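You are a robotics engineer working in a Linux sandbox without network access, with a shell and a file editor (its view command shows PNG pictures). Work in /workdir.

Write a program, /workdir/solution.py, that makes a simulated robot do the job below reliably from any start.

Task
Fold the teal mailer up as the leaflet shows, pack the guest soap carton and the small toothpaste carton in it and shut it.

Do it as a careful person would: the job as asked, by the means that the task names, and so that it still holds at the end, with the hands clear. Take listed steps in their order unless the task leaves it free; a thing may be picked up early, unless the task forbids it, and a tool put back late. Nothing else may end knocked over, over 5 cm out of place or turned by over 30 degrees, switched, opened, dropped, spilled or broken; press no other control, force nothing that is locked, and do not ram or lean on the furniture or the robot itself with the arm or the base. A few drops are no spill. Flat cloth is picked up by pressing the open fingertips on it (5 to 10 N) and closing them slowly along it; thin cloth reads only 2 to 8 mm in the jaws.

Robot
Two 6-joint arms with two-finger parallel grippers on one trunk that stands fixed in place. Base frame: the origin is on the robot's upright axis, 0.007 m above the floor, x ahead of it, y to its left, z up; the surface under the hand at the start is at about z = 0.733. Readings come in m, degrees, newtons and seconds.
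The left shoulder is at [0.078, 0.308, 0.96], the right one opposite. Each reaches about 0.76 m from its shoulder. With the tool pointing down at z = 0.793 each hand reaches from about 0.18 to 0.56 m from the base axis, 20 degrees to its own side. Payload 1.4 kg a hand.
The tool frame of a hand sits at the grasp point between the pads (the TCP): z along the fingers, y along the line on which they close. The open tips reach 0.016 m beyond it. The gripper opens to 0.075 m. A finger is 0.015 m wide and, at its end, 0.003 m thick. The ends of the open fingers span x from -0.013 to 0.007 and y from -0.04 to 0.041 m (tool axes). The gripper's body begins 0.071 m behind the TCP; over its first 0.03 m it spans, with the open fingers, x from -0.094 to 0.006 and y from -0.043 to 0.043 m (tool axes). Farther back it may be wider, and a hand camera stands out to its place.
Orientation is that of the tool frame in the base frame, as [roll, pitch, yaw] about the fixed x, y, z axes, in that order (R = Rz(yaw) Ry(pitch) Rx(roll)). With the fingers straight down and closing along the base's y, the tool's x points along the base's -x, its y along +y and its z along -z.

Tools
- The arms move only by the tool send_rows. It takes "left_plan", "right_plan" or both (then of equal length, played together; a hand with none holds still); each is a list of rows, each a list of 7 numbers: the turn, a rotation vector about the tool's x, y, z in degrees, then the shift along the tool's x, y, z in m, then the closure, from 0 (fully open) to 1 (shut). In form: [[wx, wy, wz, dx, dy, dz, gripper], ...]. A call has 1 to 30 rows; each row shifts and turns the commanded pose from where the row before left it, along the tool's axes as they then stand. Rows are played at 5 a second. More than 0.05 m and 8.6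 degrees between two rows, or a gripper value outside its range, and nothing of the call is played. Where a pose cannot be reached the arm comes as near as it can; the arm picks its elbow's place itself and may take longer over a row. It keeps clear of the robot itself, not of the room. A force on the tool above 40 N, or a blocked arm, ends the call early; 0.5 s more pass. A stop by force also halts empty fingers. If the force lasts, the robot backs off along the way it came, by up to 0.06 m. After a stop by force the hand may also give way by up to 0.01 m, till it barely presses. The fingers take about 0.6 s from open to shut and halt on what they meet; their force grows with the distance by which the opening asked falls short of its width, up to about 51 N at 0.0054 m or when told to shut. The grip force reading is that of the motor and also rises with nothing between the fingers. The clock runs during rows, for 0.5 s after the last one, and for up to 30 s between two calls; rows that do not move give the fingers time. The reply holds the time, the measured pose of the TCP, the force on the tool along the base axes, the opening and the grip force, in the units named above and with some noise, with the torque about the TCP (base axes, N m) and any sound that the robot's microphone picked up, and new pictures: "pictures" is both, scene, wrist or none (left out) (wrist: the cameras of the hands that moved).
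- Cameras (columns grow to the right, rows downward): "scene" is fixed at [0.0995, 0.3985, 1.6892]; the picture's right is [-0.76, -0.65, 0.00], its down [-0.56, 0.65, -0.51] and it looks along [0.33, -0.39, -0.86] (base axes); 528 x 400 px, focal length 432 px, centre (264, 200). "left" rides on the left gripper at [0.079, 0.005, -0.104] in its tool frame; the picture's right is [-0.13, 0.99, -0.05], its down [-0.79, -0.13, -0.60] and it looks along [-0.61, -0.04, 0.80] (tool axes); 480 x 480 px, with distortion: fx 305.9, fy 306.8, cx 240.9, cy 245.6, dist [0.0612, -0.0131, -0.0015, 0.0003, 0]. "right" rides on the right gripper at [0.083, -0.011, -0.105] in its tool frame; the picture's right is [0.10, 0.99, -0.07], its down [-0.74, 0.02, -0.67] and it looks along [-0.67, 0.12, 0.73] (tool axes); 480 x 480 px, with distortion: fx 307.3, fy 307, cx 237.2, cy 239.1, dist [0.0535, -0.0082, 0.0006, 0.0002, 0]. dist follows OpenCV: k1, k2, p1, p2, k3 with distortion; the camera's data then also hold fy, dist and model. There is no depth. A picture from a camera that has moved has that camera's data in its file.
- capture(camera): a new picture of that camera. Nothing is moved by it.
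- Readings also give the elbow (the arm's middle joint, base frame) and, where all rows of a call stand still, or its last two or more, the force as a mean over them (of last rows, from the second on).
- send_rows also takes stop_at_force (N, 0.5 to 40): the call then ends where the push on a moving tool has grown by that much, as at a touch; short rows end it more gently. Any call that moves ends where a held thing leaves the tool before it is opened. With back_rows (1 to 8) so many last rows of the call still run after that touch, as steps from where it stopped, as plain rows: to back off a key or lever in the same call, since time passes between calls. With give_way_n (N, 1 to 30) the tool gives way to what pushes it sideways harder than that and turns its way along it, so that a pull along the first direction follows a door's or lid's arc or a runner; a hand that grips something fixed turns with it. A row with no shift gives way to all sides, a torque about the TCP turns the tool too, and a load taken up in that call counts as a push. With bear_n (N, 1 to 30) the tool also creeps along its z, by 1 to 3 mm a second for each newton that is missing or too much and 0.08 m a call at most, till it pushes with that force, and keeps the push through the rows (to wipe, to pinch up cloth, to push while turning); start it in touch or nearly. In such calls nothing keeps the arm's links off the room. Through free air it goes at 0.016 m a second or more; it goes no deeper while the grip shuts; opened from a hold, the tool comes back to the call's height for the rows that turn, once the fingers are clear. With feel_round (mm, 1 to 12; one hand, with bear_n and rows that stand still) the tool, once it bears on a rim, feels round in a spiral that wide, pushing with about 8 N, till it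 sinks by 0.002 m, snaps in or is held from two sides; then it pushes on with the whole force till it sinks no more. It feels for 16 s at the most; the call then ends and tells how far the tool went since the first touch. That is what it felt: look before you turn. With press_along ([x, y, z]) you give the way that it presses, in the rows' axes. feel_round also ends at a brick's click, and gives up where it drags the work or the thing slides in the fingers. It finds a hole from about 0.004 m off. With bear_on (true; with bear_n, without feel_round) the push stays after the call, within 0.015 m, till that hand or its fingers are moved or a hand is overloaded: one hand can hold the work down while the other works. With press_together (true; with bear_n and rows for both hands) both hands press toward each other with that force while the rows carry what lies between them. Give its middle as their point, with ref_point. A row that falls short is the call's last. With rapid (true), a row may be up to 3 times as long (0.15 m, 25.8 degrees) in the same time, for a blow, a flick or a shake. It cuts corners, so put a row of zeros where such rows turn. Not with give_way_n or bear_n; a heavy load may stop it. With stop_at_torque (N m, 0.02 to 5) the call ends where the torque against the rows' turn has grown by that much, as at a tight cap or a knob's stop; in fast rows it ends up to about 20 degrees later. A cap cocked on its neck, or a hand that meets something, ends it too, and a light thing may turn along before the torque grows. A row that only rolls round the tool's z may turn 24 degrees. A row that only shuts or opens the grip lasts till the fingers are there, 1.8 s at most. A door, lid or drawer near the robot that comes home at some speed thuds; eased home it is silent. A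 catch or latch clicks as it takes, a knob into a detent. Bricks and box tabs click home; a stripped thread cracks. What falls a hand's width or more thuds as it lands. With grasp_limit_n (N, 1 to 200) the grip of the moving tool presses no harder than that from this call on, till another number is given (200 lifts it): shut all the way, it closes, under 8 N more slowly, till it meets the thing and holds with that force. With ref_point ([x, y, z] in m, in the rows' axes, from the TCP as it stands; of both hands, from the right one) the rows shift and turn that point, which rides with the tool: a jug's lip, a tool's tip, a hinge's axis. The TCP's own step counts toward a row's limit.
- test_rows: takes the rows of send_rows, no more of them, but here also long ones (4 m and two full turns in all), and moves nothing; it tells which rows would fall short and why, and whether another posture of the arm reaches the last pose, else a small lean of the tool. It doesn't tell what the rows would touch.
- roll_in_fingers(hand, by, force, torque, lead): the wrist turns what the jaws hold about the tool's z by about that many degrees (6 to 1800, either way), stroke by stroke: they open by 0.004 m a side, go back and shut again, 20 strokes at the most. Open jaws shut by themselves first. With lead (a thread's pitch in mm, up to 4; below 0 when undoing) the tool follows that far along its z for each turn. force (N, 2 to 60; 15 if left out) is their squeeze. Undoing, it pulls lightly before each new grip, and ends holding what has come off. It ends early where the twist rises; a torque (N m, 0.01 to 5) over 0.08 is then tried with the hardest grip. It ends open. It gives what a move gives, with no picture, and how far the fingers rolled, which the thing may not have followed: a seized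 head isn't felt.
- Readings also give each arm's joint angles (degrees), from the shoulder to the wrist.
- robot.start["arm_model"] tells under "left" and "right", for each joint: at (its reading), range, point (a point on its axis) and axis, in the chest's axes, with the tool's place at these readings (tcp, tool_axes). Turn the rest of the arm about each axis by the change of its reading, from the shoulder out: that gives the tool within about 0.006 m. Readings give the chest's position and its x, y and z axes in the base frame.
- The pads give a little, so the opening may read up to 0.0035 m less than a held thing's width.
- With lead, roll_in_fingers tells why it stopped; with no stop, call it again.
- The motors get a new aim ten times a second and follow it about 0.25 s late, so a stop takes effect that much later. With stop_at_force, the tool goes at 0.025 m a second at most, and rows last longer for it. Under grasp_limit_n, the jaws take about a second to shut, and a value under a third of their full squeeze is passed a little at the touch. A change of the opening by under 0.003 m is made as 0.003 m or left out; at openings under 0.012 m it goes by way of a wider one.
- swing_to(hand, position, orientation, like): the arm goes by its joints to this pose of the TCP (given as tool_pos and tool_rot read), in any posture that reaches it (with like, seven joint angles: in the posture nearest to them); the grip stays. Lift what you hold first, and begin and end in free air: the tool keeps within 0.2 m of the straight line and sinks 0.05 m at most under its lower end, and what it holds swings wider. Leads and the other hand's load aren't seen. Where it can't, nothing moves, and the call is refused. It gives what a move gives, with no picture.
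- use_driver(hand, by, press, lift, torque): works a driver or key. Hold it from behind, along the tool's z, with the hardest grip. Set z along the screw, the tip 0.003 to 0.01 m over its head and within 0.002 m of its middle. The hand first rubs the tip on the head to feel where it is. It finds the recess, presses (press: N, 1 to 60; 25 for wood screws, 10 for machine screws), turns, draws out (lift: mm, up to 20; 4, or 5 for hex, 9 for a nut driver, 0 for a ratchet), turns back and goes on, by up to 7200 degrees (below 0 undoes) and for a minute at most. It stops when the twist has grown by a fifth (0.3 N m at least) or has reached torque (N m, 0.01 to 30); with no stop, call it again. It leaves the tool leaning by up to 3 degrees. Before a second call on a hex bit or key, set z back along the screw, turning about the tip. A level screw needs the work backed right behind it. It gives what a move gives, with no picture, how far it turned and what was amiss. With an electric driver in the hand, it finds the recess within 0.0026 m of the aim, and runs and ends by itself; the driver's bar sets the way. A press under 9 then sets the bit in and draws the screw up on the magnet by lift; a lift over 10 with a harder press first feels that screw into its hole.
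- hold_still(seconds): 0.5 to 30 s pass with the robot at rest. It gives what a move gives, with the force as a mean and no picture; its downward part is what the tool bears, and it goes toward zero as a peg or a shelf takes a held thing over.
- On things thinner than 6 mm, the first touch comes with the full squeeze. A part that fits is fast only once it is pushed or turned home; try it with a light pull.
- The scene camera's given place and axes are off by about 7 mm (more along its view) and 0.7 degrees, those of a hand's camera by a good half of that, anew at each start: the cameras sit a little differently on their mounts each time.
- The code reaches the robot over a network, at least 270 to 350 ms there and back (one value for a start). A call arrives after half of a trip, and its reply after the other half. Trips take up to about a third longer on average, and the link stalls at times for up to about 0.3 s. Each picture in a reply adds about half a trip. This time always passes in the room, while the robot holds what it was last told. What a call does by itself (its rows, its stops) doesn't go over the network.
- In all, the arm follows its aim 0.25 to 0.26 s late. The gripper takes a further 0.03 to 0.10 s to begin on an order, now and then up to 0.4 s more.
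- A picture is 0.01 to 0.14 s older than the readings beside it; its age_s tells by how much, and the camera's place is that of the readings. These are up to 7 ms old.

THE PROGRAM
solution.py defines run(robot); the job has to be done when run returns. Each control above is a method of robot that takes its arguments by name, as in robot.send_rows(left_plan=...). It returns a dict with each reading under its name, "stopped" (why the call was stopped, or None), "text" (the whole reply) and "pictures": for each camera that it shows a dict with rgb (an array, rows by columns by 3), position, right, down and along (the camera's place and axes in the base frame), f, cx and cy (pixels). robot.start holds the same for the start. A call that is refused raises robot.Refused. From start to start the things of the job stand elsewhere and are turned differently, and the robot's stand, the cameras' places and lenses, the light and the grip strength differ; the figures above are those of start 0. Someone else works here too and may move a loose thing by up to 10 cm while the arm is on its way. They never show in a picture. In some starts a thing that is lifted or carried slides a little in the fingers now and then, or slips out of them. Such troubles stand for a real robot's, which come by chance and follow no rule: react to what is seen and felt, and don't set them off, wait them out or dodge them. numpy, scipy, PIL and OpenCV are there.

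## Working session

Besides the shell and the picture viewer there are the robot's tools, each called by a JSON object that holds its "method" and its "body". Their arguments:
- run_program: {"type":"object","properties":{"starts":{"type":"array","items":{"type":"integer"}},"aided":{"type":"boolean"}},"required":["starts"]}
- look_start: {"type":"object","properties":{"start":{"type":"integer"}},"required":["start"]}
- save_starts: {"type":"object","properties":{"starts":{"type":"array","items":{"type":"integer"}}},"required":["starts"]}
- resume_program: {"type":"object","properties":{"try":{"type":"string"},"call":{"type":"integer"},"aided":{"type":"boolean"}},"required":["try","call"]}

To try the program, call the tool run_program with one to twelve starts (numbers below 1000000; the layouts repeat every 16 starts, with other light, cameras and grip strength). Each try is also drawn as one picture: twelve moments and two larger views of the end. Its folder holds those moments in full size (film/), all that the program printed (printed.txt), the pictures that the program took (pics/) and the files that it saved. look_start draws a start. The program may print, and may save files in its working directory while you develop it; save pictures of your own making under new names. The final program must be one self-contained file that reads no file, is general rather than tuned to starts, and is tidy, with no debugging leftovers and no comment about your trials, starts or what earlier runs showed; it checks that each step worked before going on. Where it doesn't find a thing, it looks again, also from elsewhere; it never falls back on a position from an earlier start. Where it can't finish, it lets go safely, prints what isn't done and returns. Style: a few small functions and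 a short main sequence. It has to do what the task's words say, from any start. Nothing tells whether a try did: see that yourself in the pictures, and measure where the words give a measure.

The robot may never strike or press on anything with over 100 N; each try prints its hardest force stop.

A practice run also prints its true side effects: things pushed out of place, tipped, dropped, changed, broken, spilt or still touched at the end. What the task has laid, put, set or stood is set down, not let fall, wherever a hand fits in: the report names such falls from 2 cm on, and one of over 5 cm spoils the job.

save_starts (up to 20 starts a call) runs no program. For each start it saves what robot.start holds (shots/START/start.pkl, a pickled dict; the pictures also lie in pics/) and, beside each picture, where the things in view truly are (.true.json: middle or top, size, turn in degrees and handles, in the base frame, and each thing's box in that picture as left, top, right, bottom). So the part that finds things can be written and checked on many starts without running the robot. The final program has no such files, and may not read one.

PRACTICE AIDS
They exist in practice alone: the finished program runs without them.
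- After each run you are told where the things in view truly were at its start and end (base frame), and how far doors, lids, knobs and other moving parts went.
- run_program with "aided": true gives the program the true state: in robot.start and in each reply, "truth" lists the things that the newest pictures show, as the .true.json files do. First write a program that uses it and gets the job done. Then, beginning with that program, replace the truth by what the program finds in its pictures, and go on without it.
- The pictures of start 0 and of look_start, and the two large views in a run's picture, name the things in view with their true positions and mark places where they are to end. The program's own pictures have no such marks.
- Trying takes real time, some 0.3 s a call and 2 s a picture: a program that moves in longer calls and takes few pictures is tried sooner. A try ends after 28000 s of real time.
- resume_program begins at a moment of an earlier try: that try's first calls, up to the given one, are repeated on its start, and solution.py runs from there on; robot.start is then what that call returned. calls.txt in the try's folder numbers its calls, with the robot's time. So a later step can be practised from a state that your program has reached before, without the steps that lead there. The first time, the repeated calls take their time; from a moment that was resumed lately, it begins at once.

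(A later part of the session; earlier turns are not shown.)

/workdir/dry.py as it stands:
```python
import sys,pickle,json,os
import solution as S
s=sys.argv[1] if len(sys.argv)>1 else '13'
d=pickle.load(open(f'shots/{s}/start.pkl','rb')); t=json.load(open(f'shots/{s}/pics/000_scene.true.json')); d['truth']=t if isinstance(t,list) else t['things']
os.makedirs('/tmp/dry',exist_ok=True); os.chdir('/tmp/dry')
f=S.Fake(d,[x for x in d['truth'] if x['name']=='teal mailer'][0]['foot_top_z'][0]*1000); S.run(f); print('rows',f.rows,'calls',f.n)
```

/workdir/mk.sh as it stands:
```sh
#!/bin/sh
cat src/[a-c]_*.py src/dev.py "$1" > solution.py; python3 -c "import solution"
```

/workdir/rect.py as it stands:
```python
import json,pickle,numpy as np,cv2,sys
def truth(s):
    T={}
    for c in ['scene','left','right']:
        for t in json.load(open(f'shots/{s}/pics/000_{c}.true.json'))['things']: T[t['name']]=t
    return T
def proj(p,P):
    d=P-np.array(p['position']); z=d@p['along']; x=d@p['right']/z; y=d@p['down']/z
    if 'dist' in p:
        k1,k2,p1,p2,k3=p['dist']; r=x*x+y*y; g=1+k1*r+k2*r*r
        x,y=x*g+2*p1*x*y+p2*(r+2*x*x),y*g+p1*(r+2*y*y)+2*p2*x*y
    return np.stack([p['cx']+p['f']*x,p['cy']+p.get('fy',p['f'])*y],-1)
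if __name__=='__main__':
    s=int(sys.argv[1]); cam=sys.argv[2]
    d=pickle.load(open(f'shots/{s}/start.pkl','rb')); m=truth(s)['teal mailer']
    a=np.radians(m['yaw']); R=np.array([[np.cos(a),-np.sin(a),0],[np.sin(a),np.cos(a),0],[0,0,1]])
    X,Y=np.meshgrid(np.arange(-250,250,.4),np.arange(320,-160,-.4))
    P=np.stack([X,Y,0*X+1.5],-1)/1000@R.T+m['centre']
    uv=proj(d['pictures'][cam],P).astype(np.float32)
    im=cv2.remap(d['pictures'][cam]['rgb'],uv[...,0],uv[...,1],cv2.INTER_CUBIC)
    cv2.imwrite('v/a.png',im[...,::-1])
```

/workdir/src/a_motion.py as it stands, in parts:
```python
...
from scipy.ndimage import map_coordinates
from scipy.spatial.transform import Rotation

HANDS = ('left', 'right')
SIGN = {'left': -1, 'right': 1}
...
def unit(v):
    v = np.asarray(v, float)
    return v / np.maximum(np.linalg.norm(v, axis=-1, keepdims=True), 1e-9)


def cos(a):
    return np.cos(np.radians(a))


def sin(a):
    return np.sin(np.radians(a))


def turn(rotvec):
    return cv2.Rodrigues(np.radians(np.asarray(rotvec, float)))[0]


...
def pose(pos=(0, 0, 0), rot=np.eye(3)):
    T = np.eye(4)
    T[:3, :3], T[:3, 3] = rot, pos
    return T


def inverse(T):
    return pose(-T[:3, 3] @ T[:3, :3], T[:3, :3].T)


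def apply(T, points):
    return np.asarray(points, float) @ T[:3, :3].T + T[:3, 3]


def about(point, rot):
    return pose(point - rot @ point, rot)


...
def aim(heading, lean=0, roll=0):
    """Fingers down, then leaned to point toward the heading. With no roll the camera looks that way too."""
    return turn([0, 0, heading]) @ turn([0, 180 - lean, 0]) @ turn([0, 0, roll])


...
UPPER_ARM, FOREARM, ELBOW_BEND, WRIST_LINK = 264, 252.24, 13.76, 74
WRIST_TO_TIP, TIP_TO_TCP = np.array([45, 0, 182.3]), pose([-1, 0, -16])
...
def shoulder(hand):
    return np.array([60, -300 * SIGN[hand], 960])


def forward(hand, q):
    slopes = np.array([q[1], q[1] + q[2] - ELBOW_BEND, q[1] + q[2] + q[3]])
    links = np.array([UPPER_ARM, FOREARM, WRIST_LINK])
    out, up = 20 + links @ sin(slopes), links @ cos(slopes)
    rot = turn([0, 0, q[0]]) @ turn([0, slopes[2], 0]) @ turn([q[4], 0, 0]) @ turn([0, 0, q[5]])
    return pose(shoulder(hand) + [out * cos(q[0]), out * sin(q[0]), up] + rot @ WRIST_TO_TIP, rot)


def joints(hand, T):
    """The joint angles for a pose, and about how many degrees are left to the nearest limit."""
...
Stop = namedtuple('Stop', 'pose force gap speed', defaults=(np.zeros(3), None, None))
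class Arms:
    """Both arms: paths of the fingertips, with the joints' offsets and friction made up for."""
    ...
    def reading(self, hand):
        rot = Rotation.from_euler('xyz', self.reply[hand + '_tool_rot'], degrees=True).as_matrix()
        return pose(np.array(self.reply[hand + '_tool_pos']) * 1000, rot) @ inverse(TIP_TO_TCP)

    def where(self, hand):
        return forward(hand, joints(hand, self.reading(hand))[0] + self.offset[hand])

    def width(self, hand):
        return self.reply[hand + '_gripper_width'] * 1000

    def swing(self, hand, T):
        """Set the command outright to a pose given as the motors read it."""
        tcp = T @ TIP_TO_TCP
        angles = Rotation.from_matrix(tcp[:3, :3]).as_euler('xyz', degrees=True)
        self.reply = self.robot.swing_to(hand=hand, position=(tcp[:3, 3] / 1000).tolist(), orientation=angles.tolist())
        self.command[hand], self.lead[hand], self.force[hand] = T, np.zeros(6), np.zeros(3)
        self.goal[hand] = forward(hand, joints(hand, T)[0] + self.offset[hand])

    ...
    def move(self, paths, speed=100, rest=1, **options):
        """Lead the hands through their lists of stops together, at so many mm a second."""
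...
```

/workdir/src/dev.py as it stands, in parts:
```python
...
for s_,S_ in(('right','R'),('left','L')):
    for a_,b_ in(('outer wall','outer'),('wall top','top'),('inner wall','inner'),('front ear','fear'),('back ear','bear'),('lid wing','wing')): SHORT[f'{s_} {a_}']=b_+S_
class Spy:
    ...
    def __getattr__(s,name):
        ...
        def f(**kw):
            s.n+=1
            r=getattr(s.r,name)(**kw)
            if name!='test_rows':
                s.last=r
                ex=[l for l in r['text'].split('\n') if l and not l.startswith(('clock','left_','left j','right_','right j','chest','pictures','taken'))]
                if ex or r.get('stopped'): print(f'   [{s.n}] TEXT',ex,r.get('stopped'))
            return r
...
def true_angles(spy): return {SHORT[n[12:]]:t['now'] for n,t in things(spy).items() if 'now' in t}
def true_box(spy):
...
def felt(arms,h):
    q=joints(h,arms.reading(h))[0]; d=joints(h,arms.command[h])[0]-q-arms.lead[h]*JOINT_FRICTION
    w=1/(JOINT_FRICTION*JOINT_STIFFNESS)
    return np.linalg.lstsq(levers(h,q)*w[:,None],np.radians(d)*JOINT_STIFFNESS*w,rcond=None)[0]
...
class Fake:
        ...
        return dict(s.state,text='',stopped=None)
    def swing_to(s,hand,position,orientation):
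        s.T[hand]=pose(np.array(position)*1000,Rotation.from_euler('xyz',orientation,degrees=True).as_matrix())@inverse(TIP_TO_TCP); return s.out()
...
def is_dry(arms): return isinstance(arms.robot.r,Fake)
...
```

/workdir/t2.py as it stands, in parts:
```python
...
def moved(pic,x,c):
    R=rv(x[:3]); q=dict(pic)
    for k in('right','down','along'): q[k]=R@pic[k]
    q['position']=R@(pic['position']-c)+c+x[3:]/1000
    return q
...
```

```bash
cd /workdir; cat > src/b_vision.py <<'E'


# ---------------------------------------------------------------- the mailer's shape

Panel = namedtuple('Panel', 'parent hinge axis outline')
HALF_BOARD = 1.5


def mirrored(points):
    return [(-x, y) for x, y in points[::-1]]


def mailer_panels():
    """The panels of the flat blank. Names that end in + lie on its right, those in - on its left."""
    panels = {}
    for name, parent, y, half in [
            ('floor', None, 0, [(93, -56.6), (93, 56.6)]),
            ('front', 'floor', -56.6, [(3.5, -109.7), (7.8, -113.5), (9, -118), (89.7, -118), (89.7, -56.6)]),
            ('back', 'floor', 56.6, [(89.7, 56.6), (89.7, 119.9)]),
            ('lid', 'back', 119.9, [(82.3, 119.9), (82.3, 229.5)]),
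            ('flap', 'lid', 229.5, [(78, 229.5), (77, 267), (74, 277), (67, 284), (57, 286.5)])]:
        panels[name] = Panel(parent, np.array([0, y, 0]), np.array([np.sign(y), 0, 0]), half + mirrored(half))
    for side, sign, flip in ('+', 1, list), ('-', -1, mirrored):
        for name, parent, x, outline in [
                ('outer', 'floor', 93, [(93, -58), (156.3, -58), (156.3, 58), (93, 58)]),
                ('top', 'outer' + side, 156.3, [(156.3, -53.5), (163, -53.5), (163, 53.5), (156.3, 53.5)]),
                ('inner', 'top' + side, 163, [(163, -53.5), (225, -50.5), (225, 50.5), (163, 53.5)]),
                ('front ear', 'front', 89.7,
                 [(89.7, -117), (119, -115), (143.5, -99), (143.5, -63), (140, -60), (89.7, -60)]),
                ('back ear', 'back', 89.7, [(89.7, 60), (140, 60), (143.5, 63), (143.5, 99), (119, 115), (89.7, 117)]),
                ('wing', 'lid', 82.3,
                 [(82.3, 123), (96, 125), (110, 134), (124, 149), (137, 170), (137, 204), (82.3, 223)])]:
            panels[name + side] = Panel(parent, np.array([sign * x, 0, 0]), np.array([0, -sign, 0]), flip(outline))
    return panels


PANELS = mailer_panels()
NAMES = list(PANELS)


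def draw_blank():
    """Which panel lies where on the flat blank, in half millimetres round the floor's middle; -1 for none."""
    chart = np.full((1281, 1281), -1, np.int16)
    for i, panel in enumerate(PANELS.values()):
        cv2.fillPoly(chart, [np.int32(np.round(np.array(panel.outline) * 2 + 640))], i)
    return chart


BLANK = draw_blank()


def panel_at(points):
    cells = np.clip(np.round(points[..., :2] * 2 + 640), 0, 1280).astype(int)
    return BLANK[cells[..., 1], cells[..., 0]]


def rim_points():
    """Points along all the panels' edges: their panel, their place and the way out of the panel."""
    found = []
    for i, panel in enumerate(PANELS.values()):
        corners = np.c_[panel.outline, np.zeros(len(panel.outline))]
        for a, b in zip(corners, np.roll(corners, -1, 0)):
            n = int(np.linalg.norm(b - a) / 5)
            found += [(i, a + (b - a) * (k + .5) / n, unit(np.cross(b - a, [0, 0, 1]))) for k in range(n)]
    return map(np.array, zip(*found))


RIM_PANEL, RIM, RIM_OUT = rim_points()
RIM_CUT = panel_at(RIM + RIM_OUT * 1.2) < 0


def panel_poses(box, angles):
    """For each panel, the pose that takes it from the flat blank to its place."""
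    poses = [box]
    for panel, angle in zip(list(PANELS.values())[1:], angles):
        poses.append(poses[NAMES.index(panel.parent)] @ about(panel.hinge, turn(panel.axis * angle)))
    return np.array(poses)


def place(poses, points):
    return np.einsum('nij,nj->ni', poses[:, :3, :3], points) + poses[:, :3, 3]


def first_hit(poses, eye, points, skip):
    """At what share of the way from the eye to each point the first panel other than skip is met."""
    nearest = np.full(len(points), np.inf)
    for i, T in enumerate(poses):
        start, ends = apply(inverse(T), eye), apply(inverse(T), points)
        share = start[2] / (start[2] - ends[:, 2] + 1e-9)
        met = (share > 0) & (skip != i) & (panel_at(start + (ends - start) * share[:, None]) == i)
        nearest[met] = np.minimum(nearest, share)[met]
    return nearest


# ---------------------------------------------------------------- pictures

def arm_balls(hand, T, gap):
    """Balls (x, y, z, radius) that cover a hand and its arm."""
    balls = [(80, 0, -123, 19), (45, 0, -125, 9), (15, 0, -127, 9), (-45, 0, -135, 38), (-45, 0, -180, 40)]
    for side in 1, -1:
        balls += [(x, side * (gap / 2 + y), z, r) for x, y, z, r in
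                  [(0, 2, -4, 7), (-4, 3, -15, 12), (-11, 6, -32, 19), (-12, 12, -58, 24), (-52, 8, -62, 26)]]
        balls += [(-15, side * 24, -92, 28), (-72, side * 24, -90, 28)]
    q = joints(hand, T)[0]
    out, up = np.array([cos(q[0]), sin(q[0]), 0]), np.array([0, 0, 1])
    elbow = shoulder(hand) + (20 + UPPER_ARM * sin(q[1])) * out + UPPER_ARM * cos(q[1]) * up
    wrist = pose(apply(T, -WRIST_TO_TIP), turn([0, 0, q[0]]) @ turn([0, q[1:4].sum(), 0]))
    links = [apply(wrist, [-65, 0, 0]), *np.linspace(apply(wrist, [0, 0, -WRIST_LINK]), elbow + 40 * up, 6),
             *np.linspace(elbow, shoulder(hand), 6)]
    balls = np.array(balls)
    return np.r_[np.c_[apply(T, balls[:, :3]), balls[:, 3]], np.c_[links, np.full(len(links), 46)]]


class View:
    """A picture with its lens and its camera's pose."""

    def __init__(self, name, picture):
        self.name, self.lens, self.rgb = name, picture, picture['rgb'].astype(np.float32)
        axes = Rotation.from_matrix(np.c_[picture['right'], picture['down'], picture['along']]).as_matrix()
        self.camera = pose(np.array(picture['position']) * 1000, axes)
        red, self.green, _ = cv2.split(cv2.GaussianBlur(self.rgb, (0, 0), .7))
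        self.tint = self.green - red
        self.teal = self.tint > .3 * self.green + 4

    def pixels(self, points, camera=None):
        local = apply(inverse(self.camera if camera is None else camera), points)
        x, y = np.moveaxis(np.clip(local[..., :2] / np.maximum(local[..., 2:], 1e-3), -1.2, 1.2), -1, 0)
        k1, k2, p1, p2, _ = self.lens.get('dist', np.zeros(5))
        r = x * x + y * y
        gain = 1 + k1 * r + k2 * r * r
        x, y = x * gain + 2 * p1 * x * y + p2 * (r + 2 * x * x), y * gain + p1 * (r + 2 * y * y) + 2 * p2 * x * y
        f = self.lens['f']
        return np.stack([self.lens['cx'] + f * x, self.lens['cy'] + self.lens.get('fy', f) * y], -1)

    def shows(self, pixels, margin=4):
        return ((pixels > margin) & (pixels < np.array(self.tint.shape[::-1]) - 1 - margin)).all(-1)


def sample(image, pixels):
    return map_coordinates(image, [pixels[..., 1], pixels[..., 0]], np.float32, order=1, mode='nearest')


def teal_edges(view, pixels, normals, reach):
    """How far along each normal the nearest edge from teal to something else lies; inf where there is none."""
    steps = np.arange(-np.ceil(np.max(reach)) - 3, np.ceil(np.max(reach)) + 3.1, .25)
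    line = pixels[:, None] + normals[:, None] * steps[:, None]
    tint, teal = sample(view.tint, line), sample(view.teal, line) > .5
    drop = (tint[:, :-8] - tint[:, 8:])[:, 7:-7]
    peak = (drop[:, 1:-1] >= drop[:, :-2]) & (drop[:, 1:-1] > drop[:, 2:])
    edge = peak & teal[:, 2:-22] & (drop[:, 1:-1] > .3 * tint[:, 2:-22] + 2)
    edge &= (np.reshape(reach, (-1, 1)) < 9) | ~teal[:, 24:]
    away = np.where(edge, steps[12:-12], np.inf)
    away = away[np.arange(len(away)), abs(away).argmin(1)]
    return np.where(abs(away) <= reach, away, np.inf)


def camera_mount(view, tips, gap):
    """The camera's pose on its hand, corrected by where the picture shows the fingertips."""
    points, along = [], []
    for side in 1, -1:
        corners = np.array([(-24.8, 0, -23), (-6.5, 0, 0), (5, 0, 0), (5, 2.7, 0), (5.3, 6.6, -23)])
        corners = (corners + [0, gap / 2, 0]) * [1, side, 1]
        for a, b, n in zip(corners, corners[1:], (6, 2, 3, 8)):
            points += list(np.linspace(a, b, n + 2)[1:-1])
            along += [(b - a) * side / 100] * n
    points, given, shift = np.array(points), inverse(tips) @ view.camera, np.zeros(3)
    for reach in 20, 14, 8, 4, 3:
        pixels = view.pixels(points + shift, given)
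        normals = unit(view.pixels(points + shift + along, given) - pixels) @ [[0, -1], [1, 0]]
        steps = np.arange(-reach - 1, reach + 1.1, .25)
        grey = sample(view.green, pixels[:, None] + normals[:, None] * steps[:, None])
        seen = pixels + normals * steps[4:-4][(grey[:, 8:] - grey[:, :-8]).argmax(1), None]
        shift = least_squares(lambda s: np.r_[((view.pixels(points + s, given) - seen) * normals).sum(1), s / 4],
                              shift, loss='cauchy', f_scale=max(.7, reach / 4)).x
    return pose(-shift) @ given


def find_blank(view, height):
    """Match the flat blank with the teal on the table. Gives x, y, heading and the share of it that is seen."""
    x, y = np.meshgrid(np.arange(-200, 1100, 5), np.arange(-800, 800, 5))
    pixels = view.pixels(np.stack([x, y, np.full(x.shape, height)], -1))
    teal = sample(view.teal, pixels) * view.shows(pixels)
    shape, best = np.float32(BLANK[::10, ::10] >= 0), (0, 0, 0, 0)
    for heading in range(-270, 90, 3):
        turned = cv2.warpAffine(shape, cv2.getRotationMatrix2D((64, 64), -heading, 1), shape.shape)
        _, score, _, (i, j) = cv2.minMaxLoc(cv2.matchTemplate(teal, turned, cv2.TM_CCORR))
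        best = max(best, (score / shape.sum(), x[j + 64, i + 64], y[j + 64, i + 64], heading))
    return best


class Tracker:
    """A Kalman filter over the mailer's pose and creases and the errors of the arms and of the scene camera."""

    BOX, CREASES, SCENE = slice(0, 6), slice(6, 22), slice(22, 28)
    ZERO, PLAY = {'left': slice(28, 34), 'right': slice(34, 40)}, {'left': slice(40, 46), 'right': slice(46, 52)}
    PLAY_SIZE = np.array([.15, .2, .2, .4, .4, .4])

    def __init__(self, arms):
        self.arms = arms
        self.x = np.r_[400, 0, 740, np.zeros(49)]
        self.cov = np.diag(np.r_[12, 12, 8, .01, .01, 3, np.full(16, .05), [.7] * 3, 6, 6, 10,
                                 np.full(12, 1.6), self.PLAY_SIZE, self.PLAY_SIZE] ** 2)
        self.mount = {}

    @staticmethod
    def box_of(x):
        return pose(x[:3], turn([0, 0, x[5]]) @ turn([x[3], x[4], 0]))

    @property
    def box(self):
        return self.box_of(self.x)

    def angle(self, name):
        return self.x[5 + NAMES.index(name)]

    def reset(self, index, value, doubt):
        self.cov[index], self.cov[:, index] = 0, 0
        index = np.arange(len(self.x))[index]
        self.x[index], self.cov[index, index] = value, np.square(doubt)

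    def expect(self, name, angle, doubt):
        self.reset(5 + NAMES.index(name), angle, doubt)

    def loosen(self, shift, swivel, creases=0):
        """Allow for the mailer having slid, and its folded creases having moved."""
        doubt = np.r_[shift, shift, 0, 0, 0, swivel, creases * (self.x[self.CREASES] > 3), np.zeros(30)]
        self.cov += np.diag(doubt ** 2)

    def shoot(self, name):
        arms = self.arms
        arms.reply = arms.robot.capture(camera=name)
        view = View(name, arms.reply['pictures'][name])
        view.given = view.camera
        view.joints = {h: joints(h, arms.reading(h))[0] for h in HANDS}
        view.gaps = {h: arms.width(h) for h in HANDS}
        if name in HANDS and name not in self.mount:
            self.mount[name] = camera_mount(view, arms.reading(name), arms.width(name))
        view.camera = self.camera_of(view, self.x)
        return view

    def hand_of(self, view, hand, x):
        return forward(hand, view.joints[hand] + x[self.ZERO[hand]] + x[self.PLAY[hand]])

    def camera_of(self, view, x):
        if view.name == 'scene':
            return view.given @ pose(x[self.SCENE][3:], turn(x[self.SCENE][:3]))
        return self.hand_of(view, view.name, x) @ self.mount[view.name]

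    def unhidden(self, view, points):
        """Which points no arm hides."""
        balls = np.vstack([arm_balls(h, self.hand_of(view, h, self.x), view.gaps[h])[3 * (h == view.name):] for h in HANDS])
        eye = view.camera[:3, 3]
        rays, centres = points - eye, balls[:, :3] - eye
        share = np.clip(rays @ centres.T / (rays ** 2).sum(1)[:, None], 0, 1)
        return (np.linalg.norm(rays[:, None] * share[..., None] - centres, axis=-1) > balls[:, 3]).all(1)

    def edges(self, view, x):
        """The rim points that should show as edges: their numbers, places on the blank, pixels and normals."""
        view.camera, poses = self.camera_of(view, x), panel_poses(self.box_of(x), x[self.CREASES])
        eye, own = view.camera[:3, 3], poses[RIM_PANEL]
        to_eye = unit(np.einsum('nji,nj->ni', own[:, :3, :3], eye - place(own, RIM)))
        flat = RIM + np.sign(to_eye) * [0, 0, HALF_BOARD]
        points, cut_shows = place(own, flat), (to_eye * RIM_OUT).sum(1)
        pixels, scale = view.pixels(points), view.lens['f'] / np.linalg.norm(points - eye, axis=1)
        along = unit(view.pixels(place(own, flat + np.cross([0, 0, 1], RIM_OUT))) - pixels)
        normals = along @ [[0, 1], [-1, 0]] * np.sign(to_eye[:, 2:])
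        beside = np.c_[normals, np.zeros(len(RIM))] @ view.camera[:3, :3].T * (2 + 2 / scale)[:, None]
        keep = view.shows(pixels) & self.unhidden(view, points) & (abs(to_eye[:, 2]) * scale > .12)
        keep &= np.minimum(first_hit(poses, eye, points, RIM_PANEL), first_hit(poses, eye, points - beside, RIM_PANEL)) > .995
        keep &= np.isinf(first_hit(poses, eye, points + beside, RIM_PANEL)) | RIM_CUT & (cut_shows * scale > .3)
        return np.flatnonzero(keep), flat[keep], pixels[keep], normals[keep]

    def support(self, views, x, name=None):
        """How many of the edge points, of one panel or of all, the pictures confirm, and how many they should."""
        found = due = 0
        for view in views:
            index, _, pixels, normals = self.edges(view, x)
            own = np.full(len(index), True) if name is None else RIM_PANEL[index] == NAMES.index(name)
            found += np.isfinite(teal_edges(view, pixels[own], normals[own], 2)).sum()
            due += own.sum()
        return found, due

    def fit(self, views):
        """Match the edges over and over, each time in a narrower band."""
        x, prior = self.x.copy(), np.linalg.inv(self.cov)
        for band in 3, 2, 1.3, .8, .5, .3, .15, 0, 0:
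            found = [self.edges(view, x) for view in views]

            def across(state):
                poses = panel_poses(self.box_of(state), state[self.CREASES])
                return np.concatenate([(v.pixels(place(poses[RIM_PANEL[i]], flat), self.camera_of(v, state)) * n).sum(1)
                                       for v, (i, flat, _, n) in zip(views, found)])

            slopes = (np.array([across(x + d) for d in np.eye(len(x)) / 100]) - across(x)).T * 100
            doubt = np.sqrt((slopes @ self.cov * slopes).sum(1))
            reach = 3 + band * np.minimum(doubt, 16)
            parts = np.split(reach, np.cumsum([len(f[0]) for f in found]))
            away = np.concatenate([teal_edges(v, f[2], f[3], r) for v, f, r in zip(views, found, parts) if len(r)] + [[]])
            seen = np.isfinite(away)
            slopes, away, scale, step = slopes[seen], away[seen], reach[seen] / 4, np.zeros(len(x))
            for _ in range(4):
                weights = .25 / (scale ** 2 + (away - slopes @ step) ** 2) * np.maximum(scale, 1)
                information = prior + slopes.T * weights @ slopes
                step = np.linalg.solve(information, slopes.T @ (weights * away) + prior @ (self.x - x))
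            x += step
        return x, np.linalg.inv(information)

    def look(self, *cameras):
        for hand in set(cameras) & set(HANDS):
            self.reset(self.PLAY[hand], 0, self.PLAY_SIZE * (1 + np.linalg.norm(self.arms.force[hand]) / 10))
        views = [self.shoot(name) for name in cameras]
        self.x, self.cov = self.fit(views)
        for hand in HANDS:
            if not self.arms.force[hand].any():
                self.arms.offset[hand] = self.x[self.ZERO[hand]] + self.x[self.PLAY[hand]]
        return views
E
sed -i 's/^from scipy.spatial.transform/from scipy.optimize import least_squares\nfrom scipy.spatial.transform/' src/a_motion.py
cat >> src/dev.py <<'E'
def overlay(tr,view,x=None,k=1):
    x=tr.x if x is None else x
    i,flat,px,n=tr.edges(view,x); d=teal_edges(view,px,n,2) if len(i) else []
    im=cv2.resize(np.uint8(view.rgb),None,fx=k,fy=k,interpolation=cv2.INTER_CUBIC)
    for p,e in zip(px,d): cv2.circle(im,tuple(np.int32(np.round((p+.5)*k-.5))),1,(255,255,0) if np.isfinite(e) else (255,0,0),-1)
    return (im if view.name=='scene' else im[::-1,::-1])[...,::-1]
E
echo "" > e0.py; ./mk.sh e0.py
cat > t9.py <<'E'
from solution import *
from rect import truth
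ims=[]
for s in range(16):
    d=pickle.load(open(f'shots/{s}/start.pkl','rb'))
    class R:
        start=d
        def capture(camera): return d
    tr=Tracker(Arms(R)); t=time.time(); v=tr.shoot('scene'); b=find_blank(v,740); t1=time.time()
    tr.x[[0,1,5]]=b[1:]; vs=tr.look('scene'); x0=tr.x[[0,1,2,5]]; vs+=tr.look('left','right')
    m=truth(s)['teal mailer']; T=np.r_[np.array(m['centre'])*1000,m['yaw']]
    print(s,round(float(b[0]),2),b[1:]-T[[0,1,3]],x0-T,tr.x[[0,1,2,5]]-T,[tuple(map(int,tr.support([v],tr.x))) for v in vs],round(t1-t,1),round(time.time()-t1,1))
    ims+=[overlay(tr,v)[::2,::2] for v in vs[1:]]
cv2.imwrite('v/a.png',np.vstack([np.hstack(ims[i:i+8]) for i in range(0,32,8)]))
E
python3 t9.py
```

```text
0 0.97 [ 6. 21.  0.] [ 3.  15.2  5.3  0.7] [-8.7  4.7 -3.4  0.3] [(310, 317), (0, 0), (228, 236)] 0.1 0.6
1 0.94 [-8.  9. -1.] [ 1.2  8.5 -0.5 -0.5] [ 2.2  8.7 -0.2 -0.4] [(305, 323), (23, 23), (0, 0)] 0.1 0.5
2 0.94 [ 5. 15. -1.] [ -1.1   1.  -10.8   0.5] [-1.4  2.7 -6.1  0.6] [(311, 319), (0, 0), (141, 156)] 0.1 0.5
3 0.85 [ 5. 12. -1.] [ 9.9  5.1 -1.   0.1] [ 2.   3.6 -3.5 -0.2] [(239, 270), (157, 161), (129, 137)] 0.1 0.5
4 0.97 [-12.   2.  -1.] [-9.2  0.  -1.5  0.2] [-12.4   2.7  -2.7   0.6] [(281, 284), (0, 16), (65, 72)] 0.1 0.5
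5 0.52 [26. -1.  0.] [19.6 -0.3 -6.   0.8] [ 3.1  1.4 -5.1  0.8] [(163, 184), (151, 160), (212, 231)] 0.1 0.5
6 0.66 [ 0. 16.  0.] [ 6.9 10.6 -1.6  0. ] [ 5.7 -0.7 -0.7 -0.2] [(239, 245), (192, 199), (226, 243)] 0.1 0.6
7 0.83 [1. 0. 0.] [ 0.3 -3.8 -4.2  0.5] [ 4.2 -0.2  1.9  0.6] [(269, 277), (182, 200), (242, 261)] 0.1 0.6
8 0.98 [-5.  4.  0.] [-1.3 -0.6  2.7 -0.2] [ 1.1  1.1  3.6 -0.1] [(315, 327), (31, 42), (249, 281)] 0.1 0.6
9 0.94 [-4.  0.  0.] [-0.1 -5.6 -0.5 -0.1] [ 2.6 -4.2  0.1  0.1] [(323, 325), (7, 7), (16, 25)] 0.1 0.5
10 0.96 [-3. -2.  1.] [-3.5 -0.8  7.1 -0.2] [-2.9 -2.3  3.7  0.2] [(274, 288), (231, 250), (122, 135)] 0.1 0.6
11 0.68 [11. 24. -2.] [ 7.9 16.1 -4.8 -0.6] [ 8.9  8.2  1.5 -0.4] [(216, 218), (160, 173), (149, 153)] 0.1 0.5
12 0.94 [23.  9.  0.] [18.7 15.   0.4 -0.5] [11.   8.2 -0.9 -0.4] [(306, 317), (0, 8), (116, 122)] 0.1 0.5
13 0.93 [ 5.  9. -1.] [ 3.4 -5.8 -0.1 -0.7] [ 5.6 -2.9  2.5 -0.5] [(322, 324), (0, 0), (196, 219)] 0.1 0.5
14 0.58 [7. 0. 0.] [ 9.5 -7.3 -6.2  1. ] [ 1.  -5.9 -4.5  0.6] [(212, 223), (67, 72), (137, 139)] 0.1 0.5
15 0.89 [  4. -21.  -1.] [  0.3 -15.5  -4.5   0.4] [-2.8 -4.1 -7.6  0. ] [(241, 247), (161, 201), (40, 41)] 0.1 0.6
```

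```bash
cd /workdir; cat > t10.py <<'E'
from solution import *
from rect import truth
ims=[]
x,y=np.meshgrid(np.arange(900,50,-3.),np.arange(550,-680,-3.),indexing='ij')
U=lambda p:(int((550-p[1])/3),int((900-p[0])/3))
for s in range(16):
    d=pickle.load(open(f'shots/{s}/start.pkl','rb')); v=View('scene',d['pictures']['scene']); T=truth(s)
    u=v.pixels(np.stack([x,y,0*x+T['teal mailer']['centre'][2]*1000],-1)).astype(np.float32)
    im=cv2.remap(d['pictures']['scene']['rgb'],u[...,0],u[...,1],cv2.INTER_LINEAR)
    for gx in(200,400,600,800):
        for gy in(-400,-200,0,200,400): cv2.drawMarker(im,U((gx,gy)),(255,0,0) if (gx,gy)==(400,0) else (0,0,255),0,7)
    cv2.circle(im,U(np.array(T['small toothpaste carton']['centre'])*1000),5,(255,255,0))
    cv2.putText(im,str(s),(5,15),0,.5,(255,255,0)); ims.append(im)
cv2.imwrite('v/a.png',np.vstack([np.hstack(ims[i:i+4]) for i in range(0,16,4)])[...,::-1])
E
python3 t10.py
```

```text
(no output)
```

View /workdir/v/a.png

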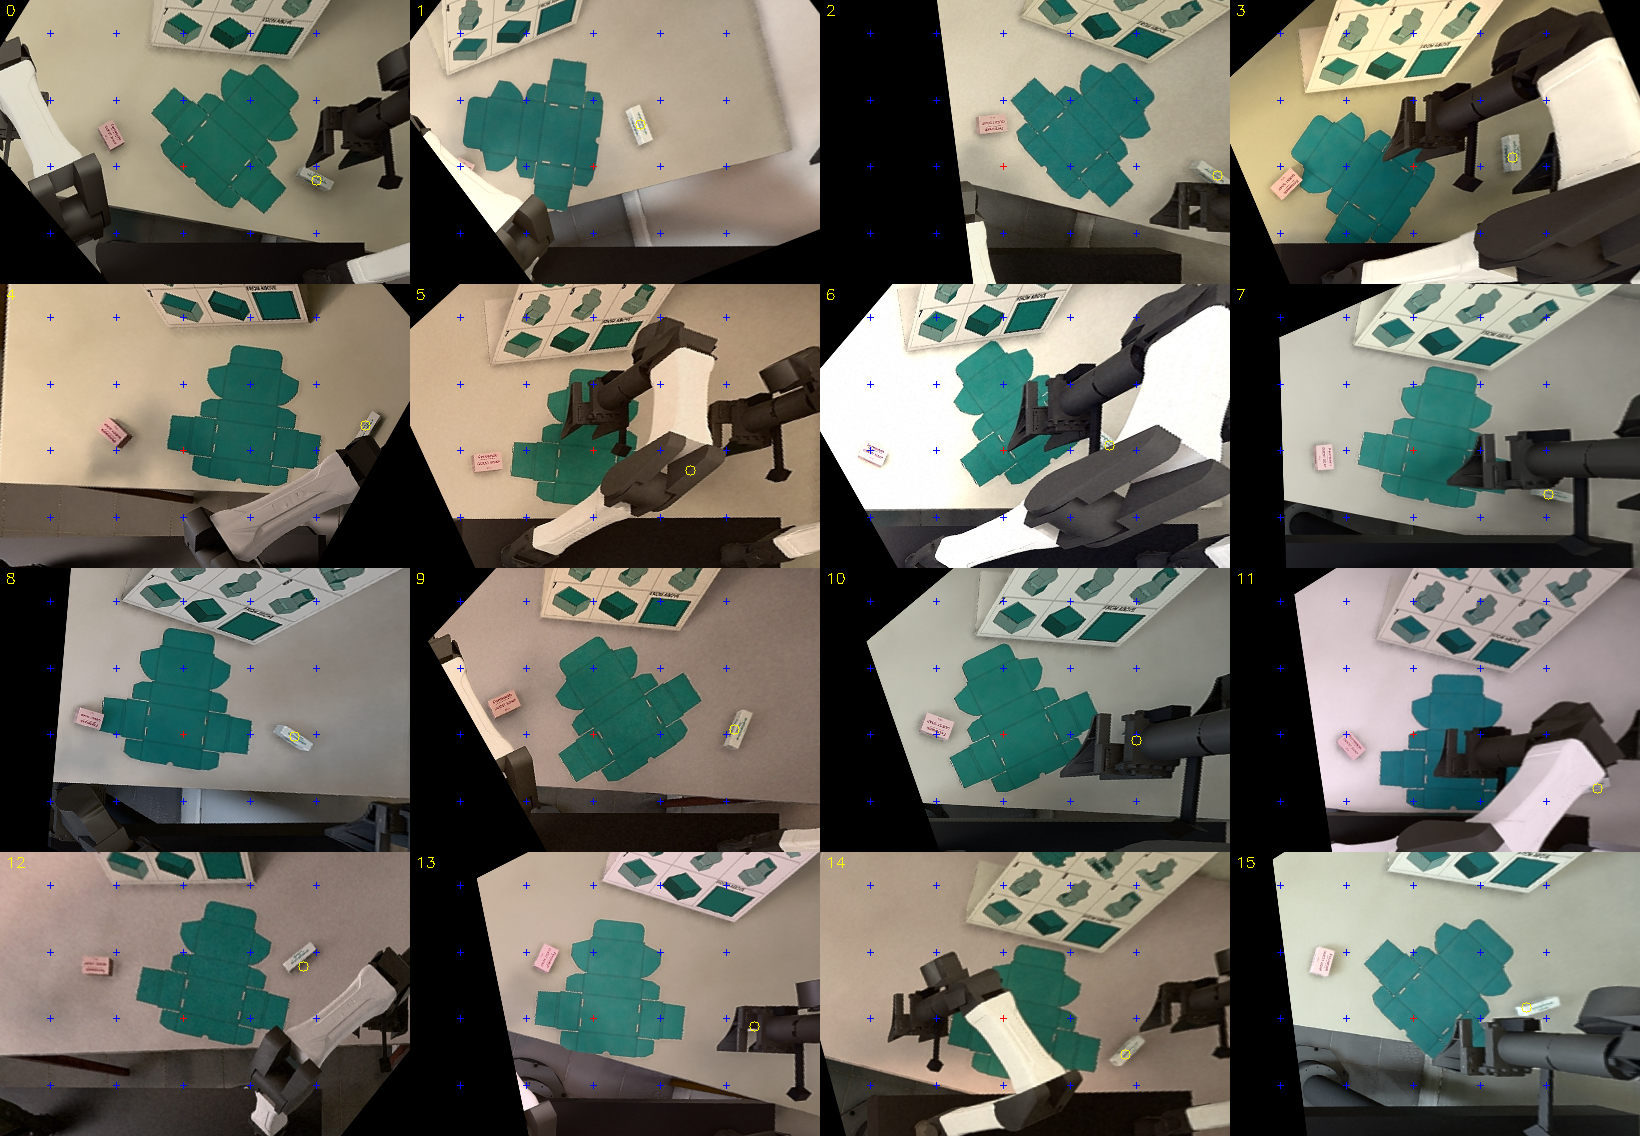

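```bash
cd /workdir
cat > src/c_job.py <<'E'


# ---------------------------------------------------------------- the job

OTHER = {'left': 'right', 'right': 'left'}
UP = np.array([0, 0, 1.])
BENCH = turn([0, 0, -90])


def blade(hand, lean):
    """Pointing across from the hand's own side, one finger over the other, the camera toward the robot."""
    return aim(90 + 90 * SIGN[hand], lean, 90 * SIGN[hand])


def fork(hand, lean):
    """Pointing across from the hand's own side, the fingers side by side, the camera under the hand."""
    return aim(90 + 90 * SIGN[hand], lean)


class Job:
    def __init__(self, robot):
        self.arms = Arms(robot)
        self.eyes = Tracker(self.arms)

    @property
    def frame(self):
        """The box frame, turned by quarters so that x points to the robot's right."""
        return self.eyes.box @ pose(rot=turn([0, 0, -90 * round(self.eyes.x[5] / 90 + 1)]))

    def at(self, point, rot, force=(0, 0, 0), gap=None, speed=None):
        frame = self.frame
        return Stop(frame @ pose(point, rot), frame[:3, :3] @ force, gap, speed)

    def survey(self):
        for hand in HANDS:
            self.arms.swing(hand, self.arms.reading(hand))
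        self.arms.move({h: [Stop(pose([330, -400 * SIGN[h], 930], aim(0)))] for h in HANDS}, speed=200, rest=2)
        share, *self.eyes.x[[0, 1, 5]] = find_blank(self.eyes.shoot('scene'), self.eyes.x[2])
        self.eyes.look('scene')
        middle = pose(np.clip(self.eyes.x[:3], [380, -70, 0], [420, 70, 1000]), BENCH)
        for out, ahead, height, heading, lean, roll in (190, -50, 160, 20, 0, 0), (170, 0, 90, 70, 20, 0), (150, -20, 70, 90, 30, 80):
            self.arms.move({h: [Stop(middle @ pose([out * s, ahead, height], aim(90 + heading * s, lean, roll * s)))]
                            for h, s in SIGN.items()}, speed=150, rest=2)
            self.eyes.look(*HANDS)

    def press(self, hand, point, rot, force, gap):
        return [self.at(point + 25 * UP, rot, gap=gap), self.at(point - 2 * UP, rot, speed=40), self.at(point, rot, -force * UP)]
E
cat >> src/dev.py <<'E'
CFG={'pics':True}
_look=Tracker.look
def _dev_look(self,*cams,**k):
    spy=self.arms.robot
    if not isinstance(spy,Spy): return _look(self,*cams,**k)
    if is_dry(self.arms): return []
    before=(self.x.copy(),self.cov.copy())
    vs=_look(self,*cams,**k); B=true_box(spy); A=true_angles(spy)
    name=lambda n:n.replace('front ear','fear').replace('back ear','bear').replace('+','R').replace('-','L')
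    ang=' '.join(f"{name(n)}={self.angle(n):.0f}/{A.get(name(n),np.nan):.0f}" for n in NAMES[1:] if abs(self.angle(n)-A.get(name(n),self.angle(n)))>3 or abs(self.angle(n)-LASTA.get(n,0))>2.5)
    LASTA.update({n:self.angle(n) for n in NAMES[1:] if name(n)+'=' in ang})
    print(f'[{spy.n}] look',*[v.name[0]+'%d/%d'%self.support([v],self.x) for v in vs],self.x[[0,1,5]].round().astype(int),'' if B is None else f'err{(self.x[:3]-B[:3,3]).round().astype(int)}',ang)
    for v in vs: cv2.imwrite(f'{spy.n:04d}_{v.name}.jpg',overlay(self,v))
    pickle.dump((before,[(v.name,v.lens,v.joints,v.gaps) for v in vs],self.mount,dict(self.arms.force),k,A,B),open(f'look{spy.n:04d}.pkl','wb'))
    return vs
LASTA={}
Tracker.look=_dev_look
def save(job,name):
    r=job.arms.robot; job.arms.robot=None; rep=job.arms.reply; job.arms.reply=None
    pickle.dump(({k:v for k,v in vars(job).items() if k not in('arms','eyes')},vars(job.arms),{k:v for k,v in vars(job.eyes).items() if k!='arms'},r.n,LASTA),open(f'ck_{name}.pkl','wb'))
    job.arms.robot=r; job.arms.reply=rep; print(f'== checkpoint {name} call {r.n}')
def load(robot,run,name):
    a,b,c,n,l=pickle.load(open(glob.glob(f'/workdir/runs/{run:03d}_*/ck_{name}.pkl')[0],'rb'))
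    job=Job(Spy(robot,n)); vars(job).update(a); vars(job.arms).update({k:v for k,v in b.items() if v is not None}); vars(job.eyes).update(c); LASTA.update(l)
    if isinstance(robot,Fake): robot.T=dict(job.arms.command); robot.G=dict(job.arms.goal); robot.gap=dict(job.arms.gap); robot.n=n-1; robot.table=job.eyes.x[2]-1.5; job.arms.reply=robot.out()
    return job
def rep(job,tag,h,off=(0,0,0)):
    arms=job.arms; F=job.frame
    if is_dry(arms): return
    B=true_box(arms.robot)
    print(arms.robot.n,tag,apply(inverse(F)@arms.where(h),off),'F',felt(arms,h)@F[:3,:3],*[f'{k}={v:.0f}' for k,v in sorted(true_angles(arms.robot).items()) if abs(v-LASTT.get(k,0))>.9],'' if B is None else (inverse(F)@B)[:3,3].round().astype(int))
    LASTT.update({k:v for k,v in true_angles(arms.robot).items() if abs(v-LASTT.get(k,0))>.9})
LASTT={}
E
cat > e4.py <<'E'
def run(robot):
    job=Job(Spy(robot)); arms=job.arms; eyes=job.eyes; at=job.at
    job.survey(); save(job,'survey')
    R=aim(50,0)
    arms.move({'left':[at([0,10,60],R)]+job.press('left',np.array([0,10,0]),R,12,75),'right':[at([260,0,100],blade('right',10))]}); rep(job,'press','left')
    T=pose([400,0,eyes.x[2]],BENCH)@pose([0,10,0],R); d=unit((T-arms.goal['left'])[:3,3])
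    arms.move({'left':[Stop(arms.goal['left'],d*4-12*UP),Stop(T,d*4-12*UP)]},speed=40); rep(job,'drag','left')
    arms.move({'left':[Stop(T,-12*UP),Stop(T),Stop(pose(60*UP)@T)]})
    eyes.x[[0,1,5]]=400,0,-90; eyes.loosen(10,4); eyes.look('left','right','scene')
    G=40; o=(0,-G/2,0)
    def F(p,lean,f=(0,0,0),v=None):
        R=blade('right',lean); return at(p+R@[0,G/2,0],R,f,G,v)
    arms.move({'left':job.press('left',np.array([40,0,0]),blade('left',35),18,0),'right':[F([231,0,20],10)]}); rep(job,'hold','left')
    eyes.loosen(3,1); eyes.look('right','scene'); save(job,'held')
    arms.move({'right':[F([230,0,-4],10,v=20)]}); rep(job,'down','right',o); eyes.look('right'); rep(job,'down','right',o)
    N=6
    arms.move({'right':[F([225,0,-4],10,[-N,0,0])]}); rep(job,'push','right',o)
    for a in(1,4,8,12,16,20,25,30,36,42):
        A=about(np.array([93,0,0]),turn([0,-a,0]))
        arms.move({'right':[F(apply(A,[223,0,0]),10-a/4,A[:3,:3]@[-N,0,min(a/6,2)])]},speed=4 if a<5 else 15); rep(job,a,'right',o)
    arms.move({'right':[F([240,0,90],10)]},speed=40); rep(job,'rel','right',o)
    save(job,'pried')
E
./mk.sh e4.py; python3 dry.py
```

```text
== checkpoint survey call 7Traceback (most recent call last):
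  File "/workdir/dry.py", line 6, in <module>
    f=S.Fake(d,[x for x in d['truth'] if x['name']=='teal mailer'][0]['foot_top_z'][0]*1000); S.run(f); print('rows',f.rows,'calls',f.n)
                                                                                              ~~~~~^^^
  File "/workdir/solution.py", line 680, in run
    arms.move({'left':[at([0,10,60],R)]+job.press('left',np.array([0,10,0]),R,12,75),'right':[at([260,0,100],blade('right',10))]}); rep(job,'press','left')
    ~~~~~~~~~^^^^^^^^^^^^^^^^^^^^^^^^^^^^^^^^^^^^^^^^^^^^^^^^^^^^^^^^^^^^^^^^^^^^^^^^^^^^^^^^^^^^^^^^^^^^^^^^^^^^^^^^^^^^^^^^^^^^^
  File "/workdir/solution.py", line 177, in move
    rows[h].append(self.row(h, blend(a.pose, b.pose, t), a.force + t * (b.force - a.force), gap))
                   ~~~~~~~~^^^^^^^^^^^^^^^^^^^^^^^^^^^^^^^^^^^^^^^^^^^^^^^^^^^^^^^^^^^^^^^^^^^^^
  File "/workdir/solution.py", line 635, in _logged
    def _logged(self,hand,T,*a): GOALS[hand].append(T); return _row(self,hand,T,*a)
                                                               ~~~~^^^^^^^^^^^^^^^^
  File "/workdir/solution.py", line 151, in row
    raise Trouble(f'the {hand} hand cannot reach {T[:3, 3].round()} {q.round()}')
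solution.Trouble: the left hand cannot reach [417. -33. 801.] [-42.  79.  14.  86.   2.   1.]
```

{"method": "run_program", "body": {"starts": [13], "aided": true}}

```text
start 13: the program crashed; ended at 5 s after 4 calls; force stops 0; side effects: none; picture: runs/021_start13/film.png
truly, at the start (base frame, m): teal mailer middle [0.405, -0.054, 0.738], turned -95.0 degrees; guest soap carton middle [0.573, 0.145, 0.746], turned 154.0 degrees; teal mailer inside top [0.409, -0.055, 0.74], turned -95.0 degrees; small toothpaste carton middle [0.376, -0.484, 0.746], turned -82.0 degrees; teal mailer right inner wall middle [0.387, -0.248, 0.738], turned to 0.0 degrees (shut 90.0, open 0.0); teal mailer right front ear middle [0.308, -0.161, 0.738], turned to -0.0 degrees (shut 90.0, open 0.0); teal mailer right wall top middle [0.39, -0.214, 0.738], turned to 0.0 degrees (shut 90.0, open 0.0); teal mailer right outer wall middle [0.393, -0.179, 0.738], turned to -0.0 degrees (shut 90.0, open 0.0); teal mailer right back ear middle [0.48, -0.177, 0.738], turned to 0.0 degrees (shut 90.0, open 0.0); teal mailer front wall middle [0.317, -0.046, 0.738], turned to 0.0 degrees (shut 90.0, open 0.0); teal mailer back wall middle [0.493, -0.063, 0.738], turned to -0.0 degrees (shut 90.0, open 0.0); teal mailer right lid wing middle [0.569, -0.175, 0.738], turned to 0.0 degrees (shut 90.0, open 0.0); teal mailer left front ear middle [0.329, 0.068, 0.738], turned to -0.0 degrees (shut 90.0, open 0.0); teal mailer lid middle [0.579, -0.071, 0.738], turned to -0.0 degrees (shut 90.0, open 0.0); teal mailer left inner wall middle [0.423, 0.139, 0.738], turned to 0.0 degrees (shut 90.0, open 0.0); teal mailer left outer wall middle [0.416, 0.07, 0.738], turned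 to -0.0 degrees (shut 90.0, open 0.0)
truly, at the end (base frame, m): teal mailer middle [0.405, -0.054, 0.738], turned -95.0 degrees; guest soap carton middle [0.573, 0.145, 0.746], turned 154.0 degrees; teal mailer inside top [0.409, -0.055, 0.74], turned -95.0 degrees; small toothpaste carton middle [0.376, -0.484, 0.746], turned -82.0 degrees; teal mailer right inner wall middle [0.387, -0.248, 0.738], turned to 0.0 degrees (shut 90.0, open 0.0); teal mailer right wall top middle [0.39, -0.214, 0.738], turned to 0.0 degrees (shut 90.0, open 0.0); teal mailer right outer wall middle [0.393, -0.179, 0.738], turned to -0.0 degrees (shut 90.0, open 0.0); teal mailer right front ear middle [0.308, -0.161, 0.738], turned to -0.0 degrees (shut 90.0, open 0.0); teal mailer right back ear middle [0.48, -0.177, 0.738], turned to 0.0 degrees (shut 90.0, open 0.0); teal mailer left inner wall middle [0.423, 0.139, 0.738], turned to 0.0 degrees (shut 90.0, open 0.0); teal mailer left wall top middle [0.42, 0.105, 0.738], turned to 0.0 degrees (shut 90.0, open 0.0); teal mailer right lid wing middle [0.569, -0.175, 0.738], turned to 0.0 degrees (shut 90.0, open 0.0); teal mailer left front ear middle [0.329, 0.068, 0.738], turned to -0.0 degrees (shut 90.0, open 0.0); teal mailer left outer wall middle [0.416, 0.07, 0.738], turned to -0.0 degrees (shut 90.0, open 0.0); teal mailer front wall middle [0.317, -0.046, 0.738], turned to 0.0 degrees (shut 90.0, open 0.0); teal mailer back wall middle [0.493, -0.063, 0.738], turned to -0.0 degrees (shut 90.0, open 0.0)
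truly, parts that move: teal mailer right inner wall turns from 90 (shut) to 0 (open) degrees: 0 at the start, 0 to 0 on the way, 0 at the end; teal mailer right front ear turns from 90 (shut) to 0 (open) degrees: -0 at the start, -0 to -0 on the way, -0 at the end; teal mailer right wall top turns from 90 (shut) to 0 (open) degrees: 0 at the start, 0 to 0 on the way, 0 at the end; teal mailer right outer wall turns from 90 (shut) to 0 (open) degrees: -0 at the start, -0 to -0 on the way, -0 at the end; teal mailer right back ear turns from 90 (shut) to 0 (open) degrees: 0 at the start, 0 to 0 on the way, 0 at the end; teal mailer front wall turns from 90 (shut) to 0 (open) degrees: 0 at the start, 0 to 0 on the way, 0 at the end; teal mailer back wall turns from 90 (shut) to 0 (open) degrees: -0 at the start, -0 to -0 on the way, -0 at the end; teal mailer right lid wing turns from 90 (shut) to 0 (open) degrees: 0 at the start, 0 to 0 on the way, 0 at the end
Traceback (most recent call last):
  File "solution.py", line 678, in run
    job.survey(); save(job,'survey')
    ~~~~~~~~~~^^
  File "solution.py", line 533, in survey
    share, *self.eyes.x[[0, 1, 5]] = find_blank(self.eyes.shoot('scene'), self.eyes.x[2])
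                                                ~~~~~~~~~~~~~~~^^^^^^^^^
  File "solution.py", line 413, in shoot
    view.joints = {h: joints(h, arms.reading(h))[0] for h in HANDS}
                                ~~~~~~~~~~~~^^^
  File "solution.py", line 130, in reading
    rot = Rotation.from_euler('xyz', self.reply[hand + '_tool_rot'], degrees=True).as_matrix()
                                     ~~~~~~~~~~^^^^^^^^^^^^^^^^^^^^
KeyError: 'left_tool_rot'
```

```bash
cd /workdir; python3 - <<'E'
s=open('src/b_vision.py').read()
s=s.replace("""        arms.reply = arms.robot.capture(camera=name)
        view = View(name, arms.reply['pictures'][name])""","""        view = View(name, arms.robot.capture(camera=name)['pictures'][name])""")
open('src/b_vision.py','w').write(s)
s=open('e4.py').read()
s=s.replace("R=aim(50,0)","R=aim(0,10)").replace("[0,10,","[-40,10,")
open('e4.py','w').write(s)
E
./mk.sh e4.py; python3 dry.py
```

```text
== checkpoint survey call 7
== checkpoint held call 13
== checkpoint pried call 26
rows 217 calls 26
```

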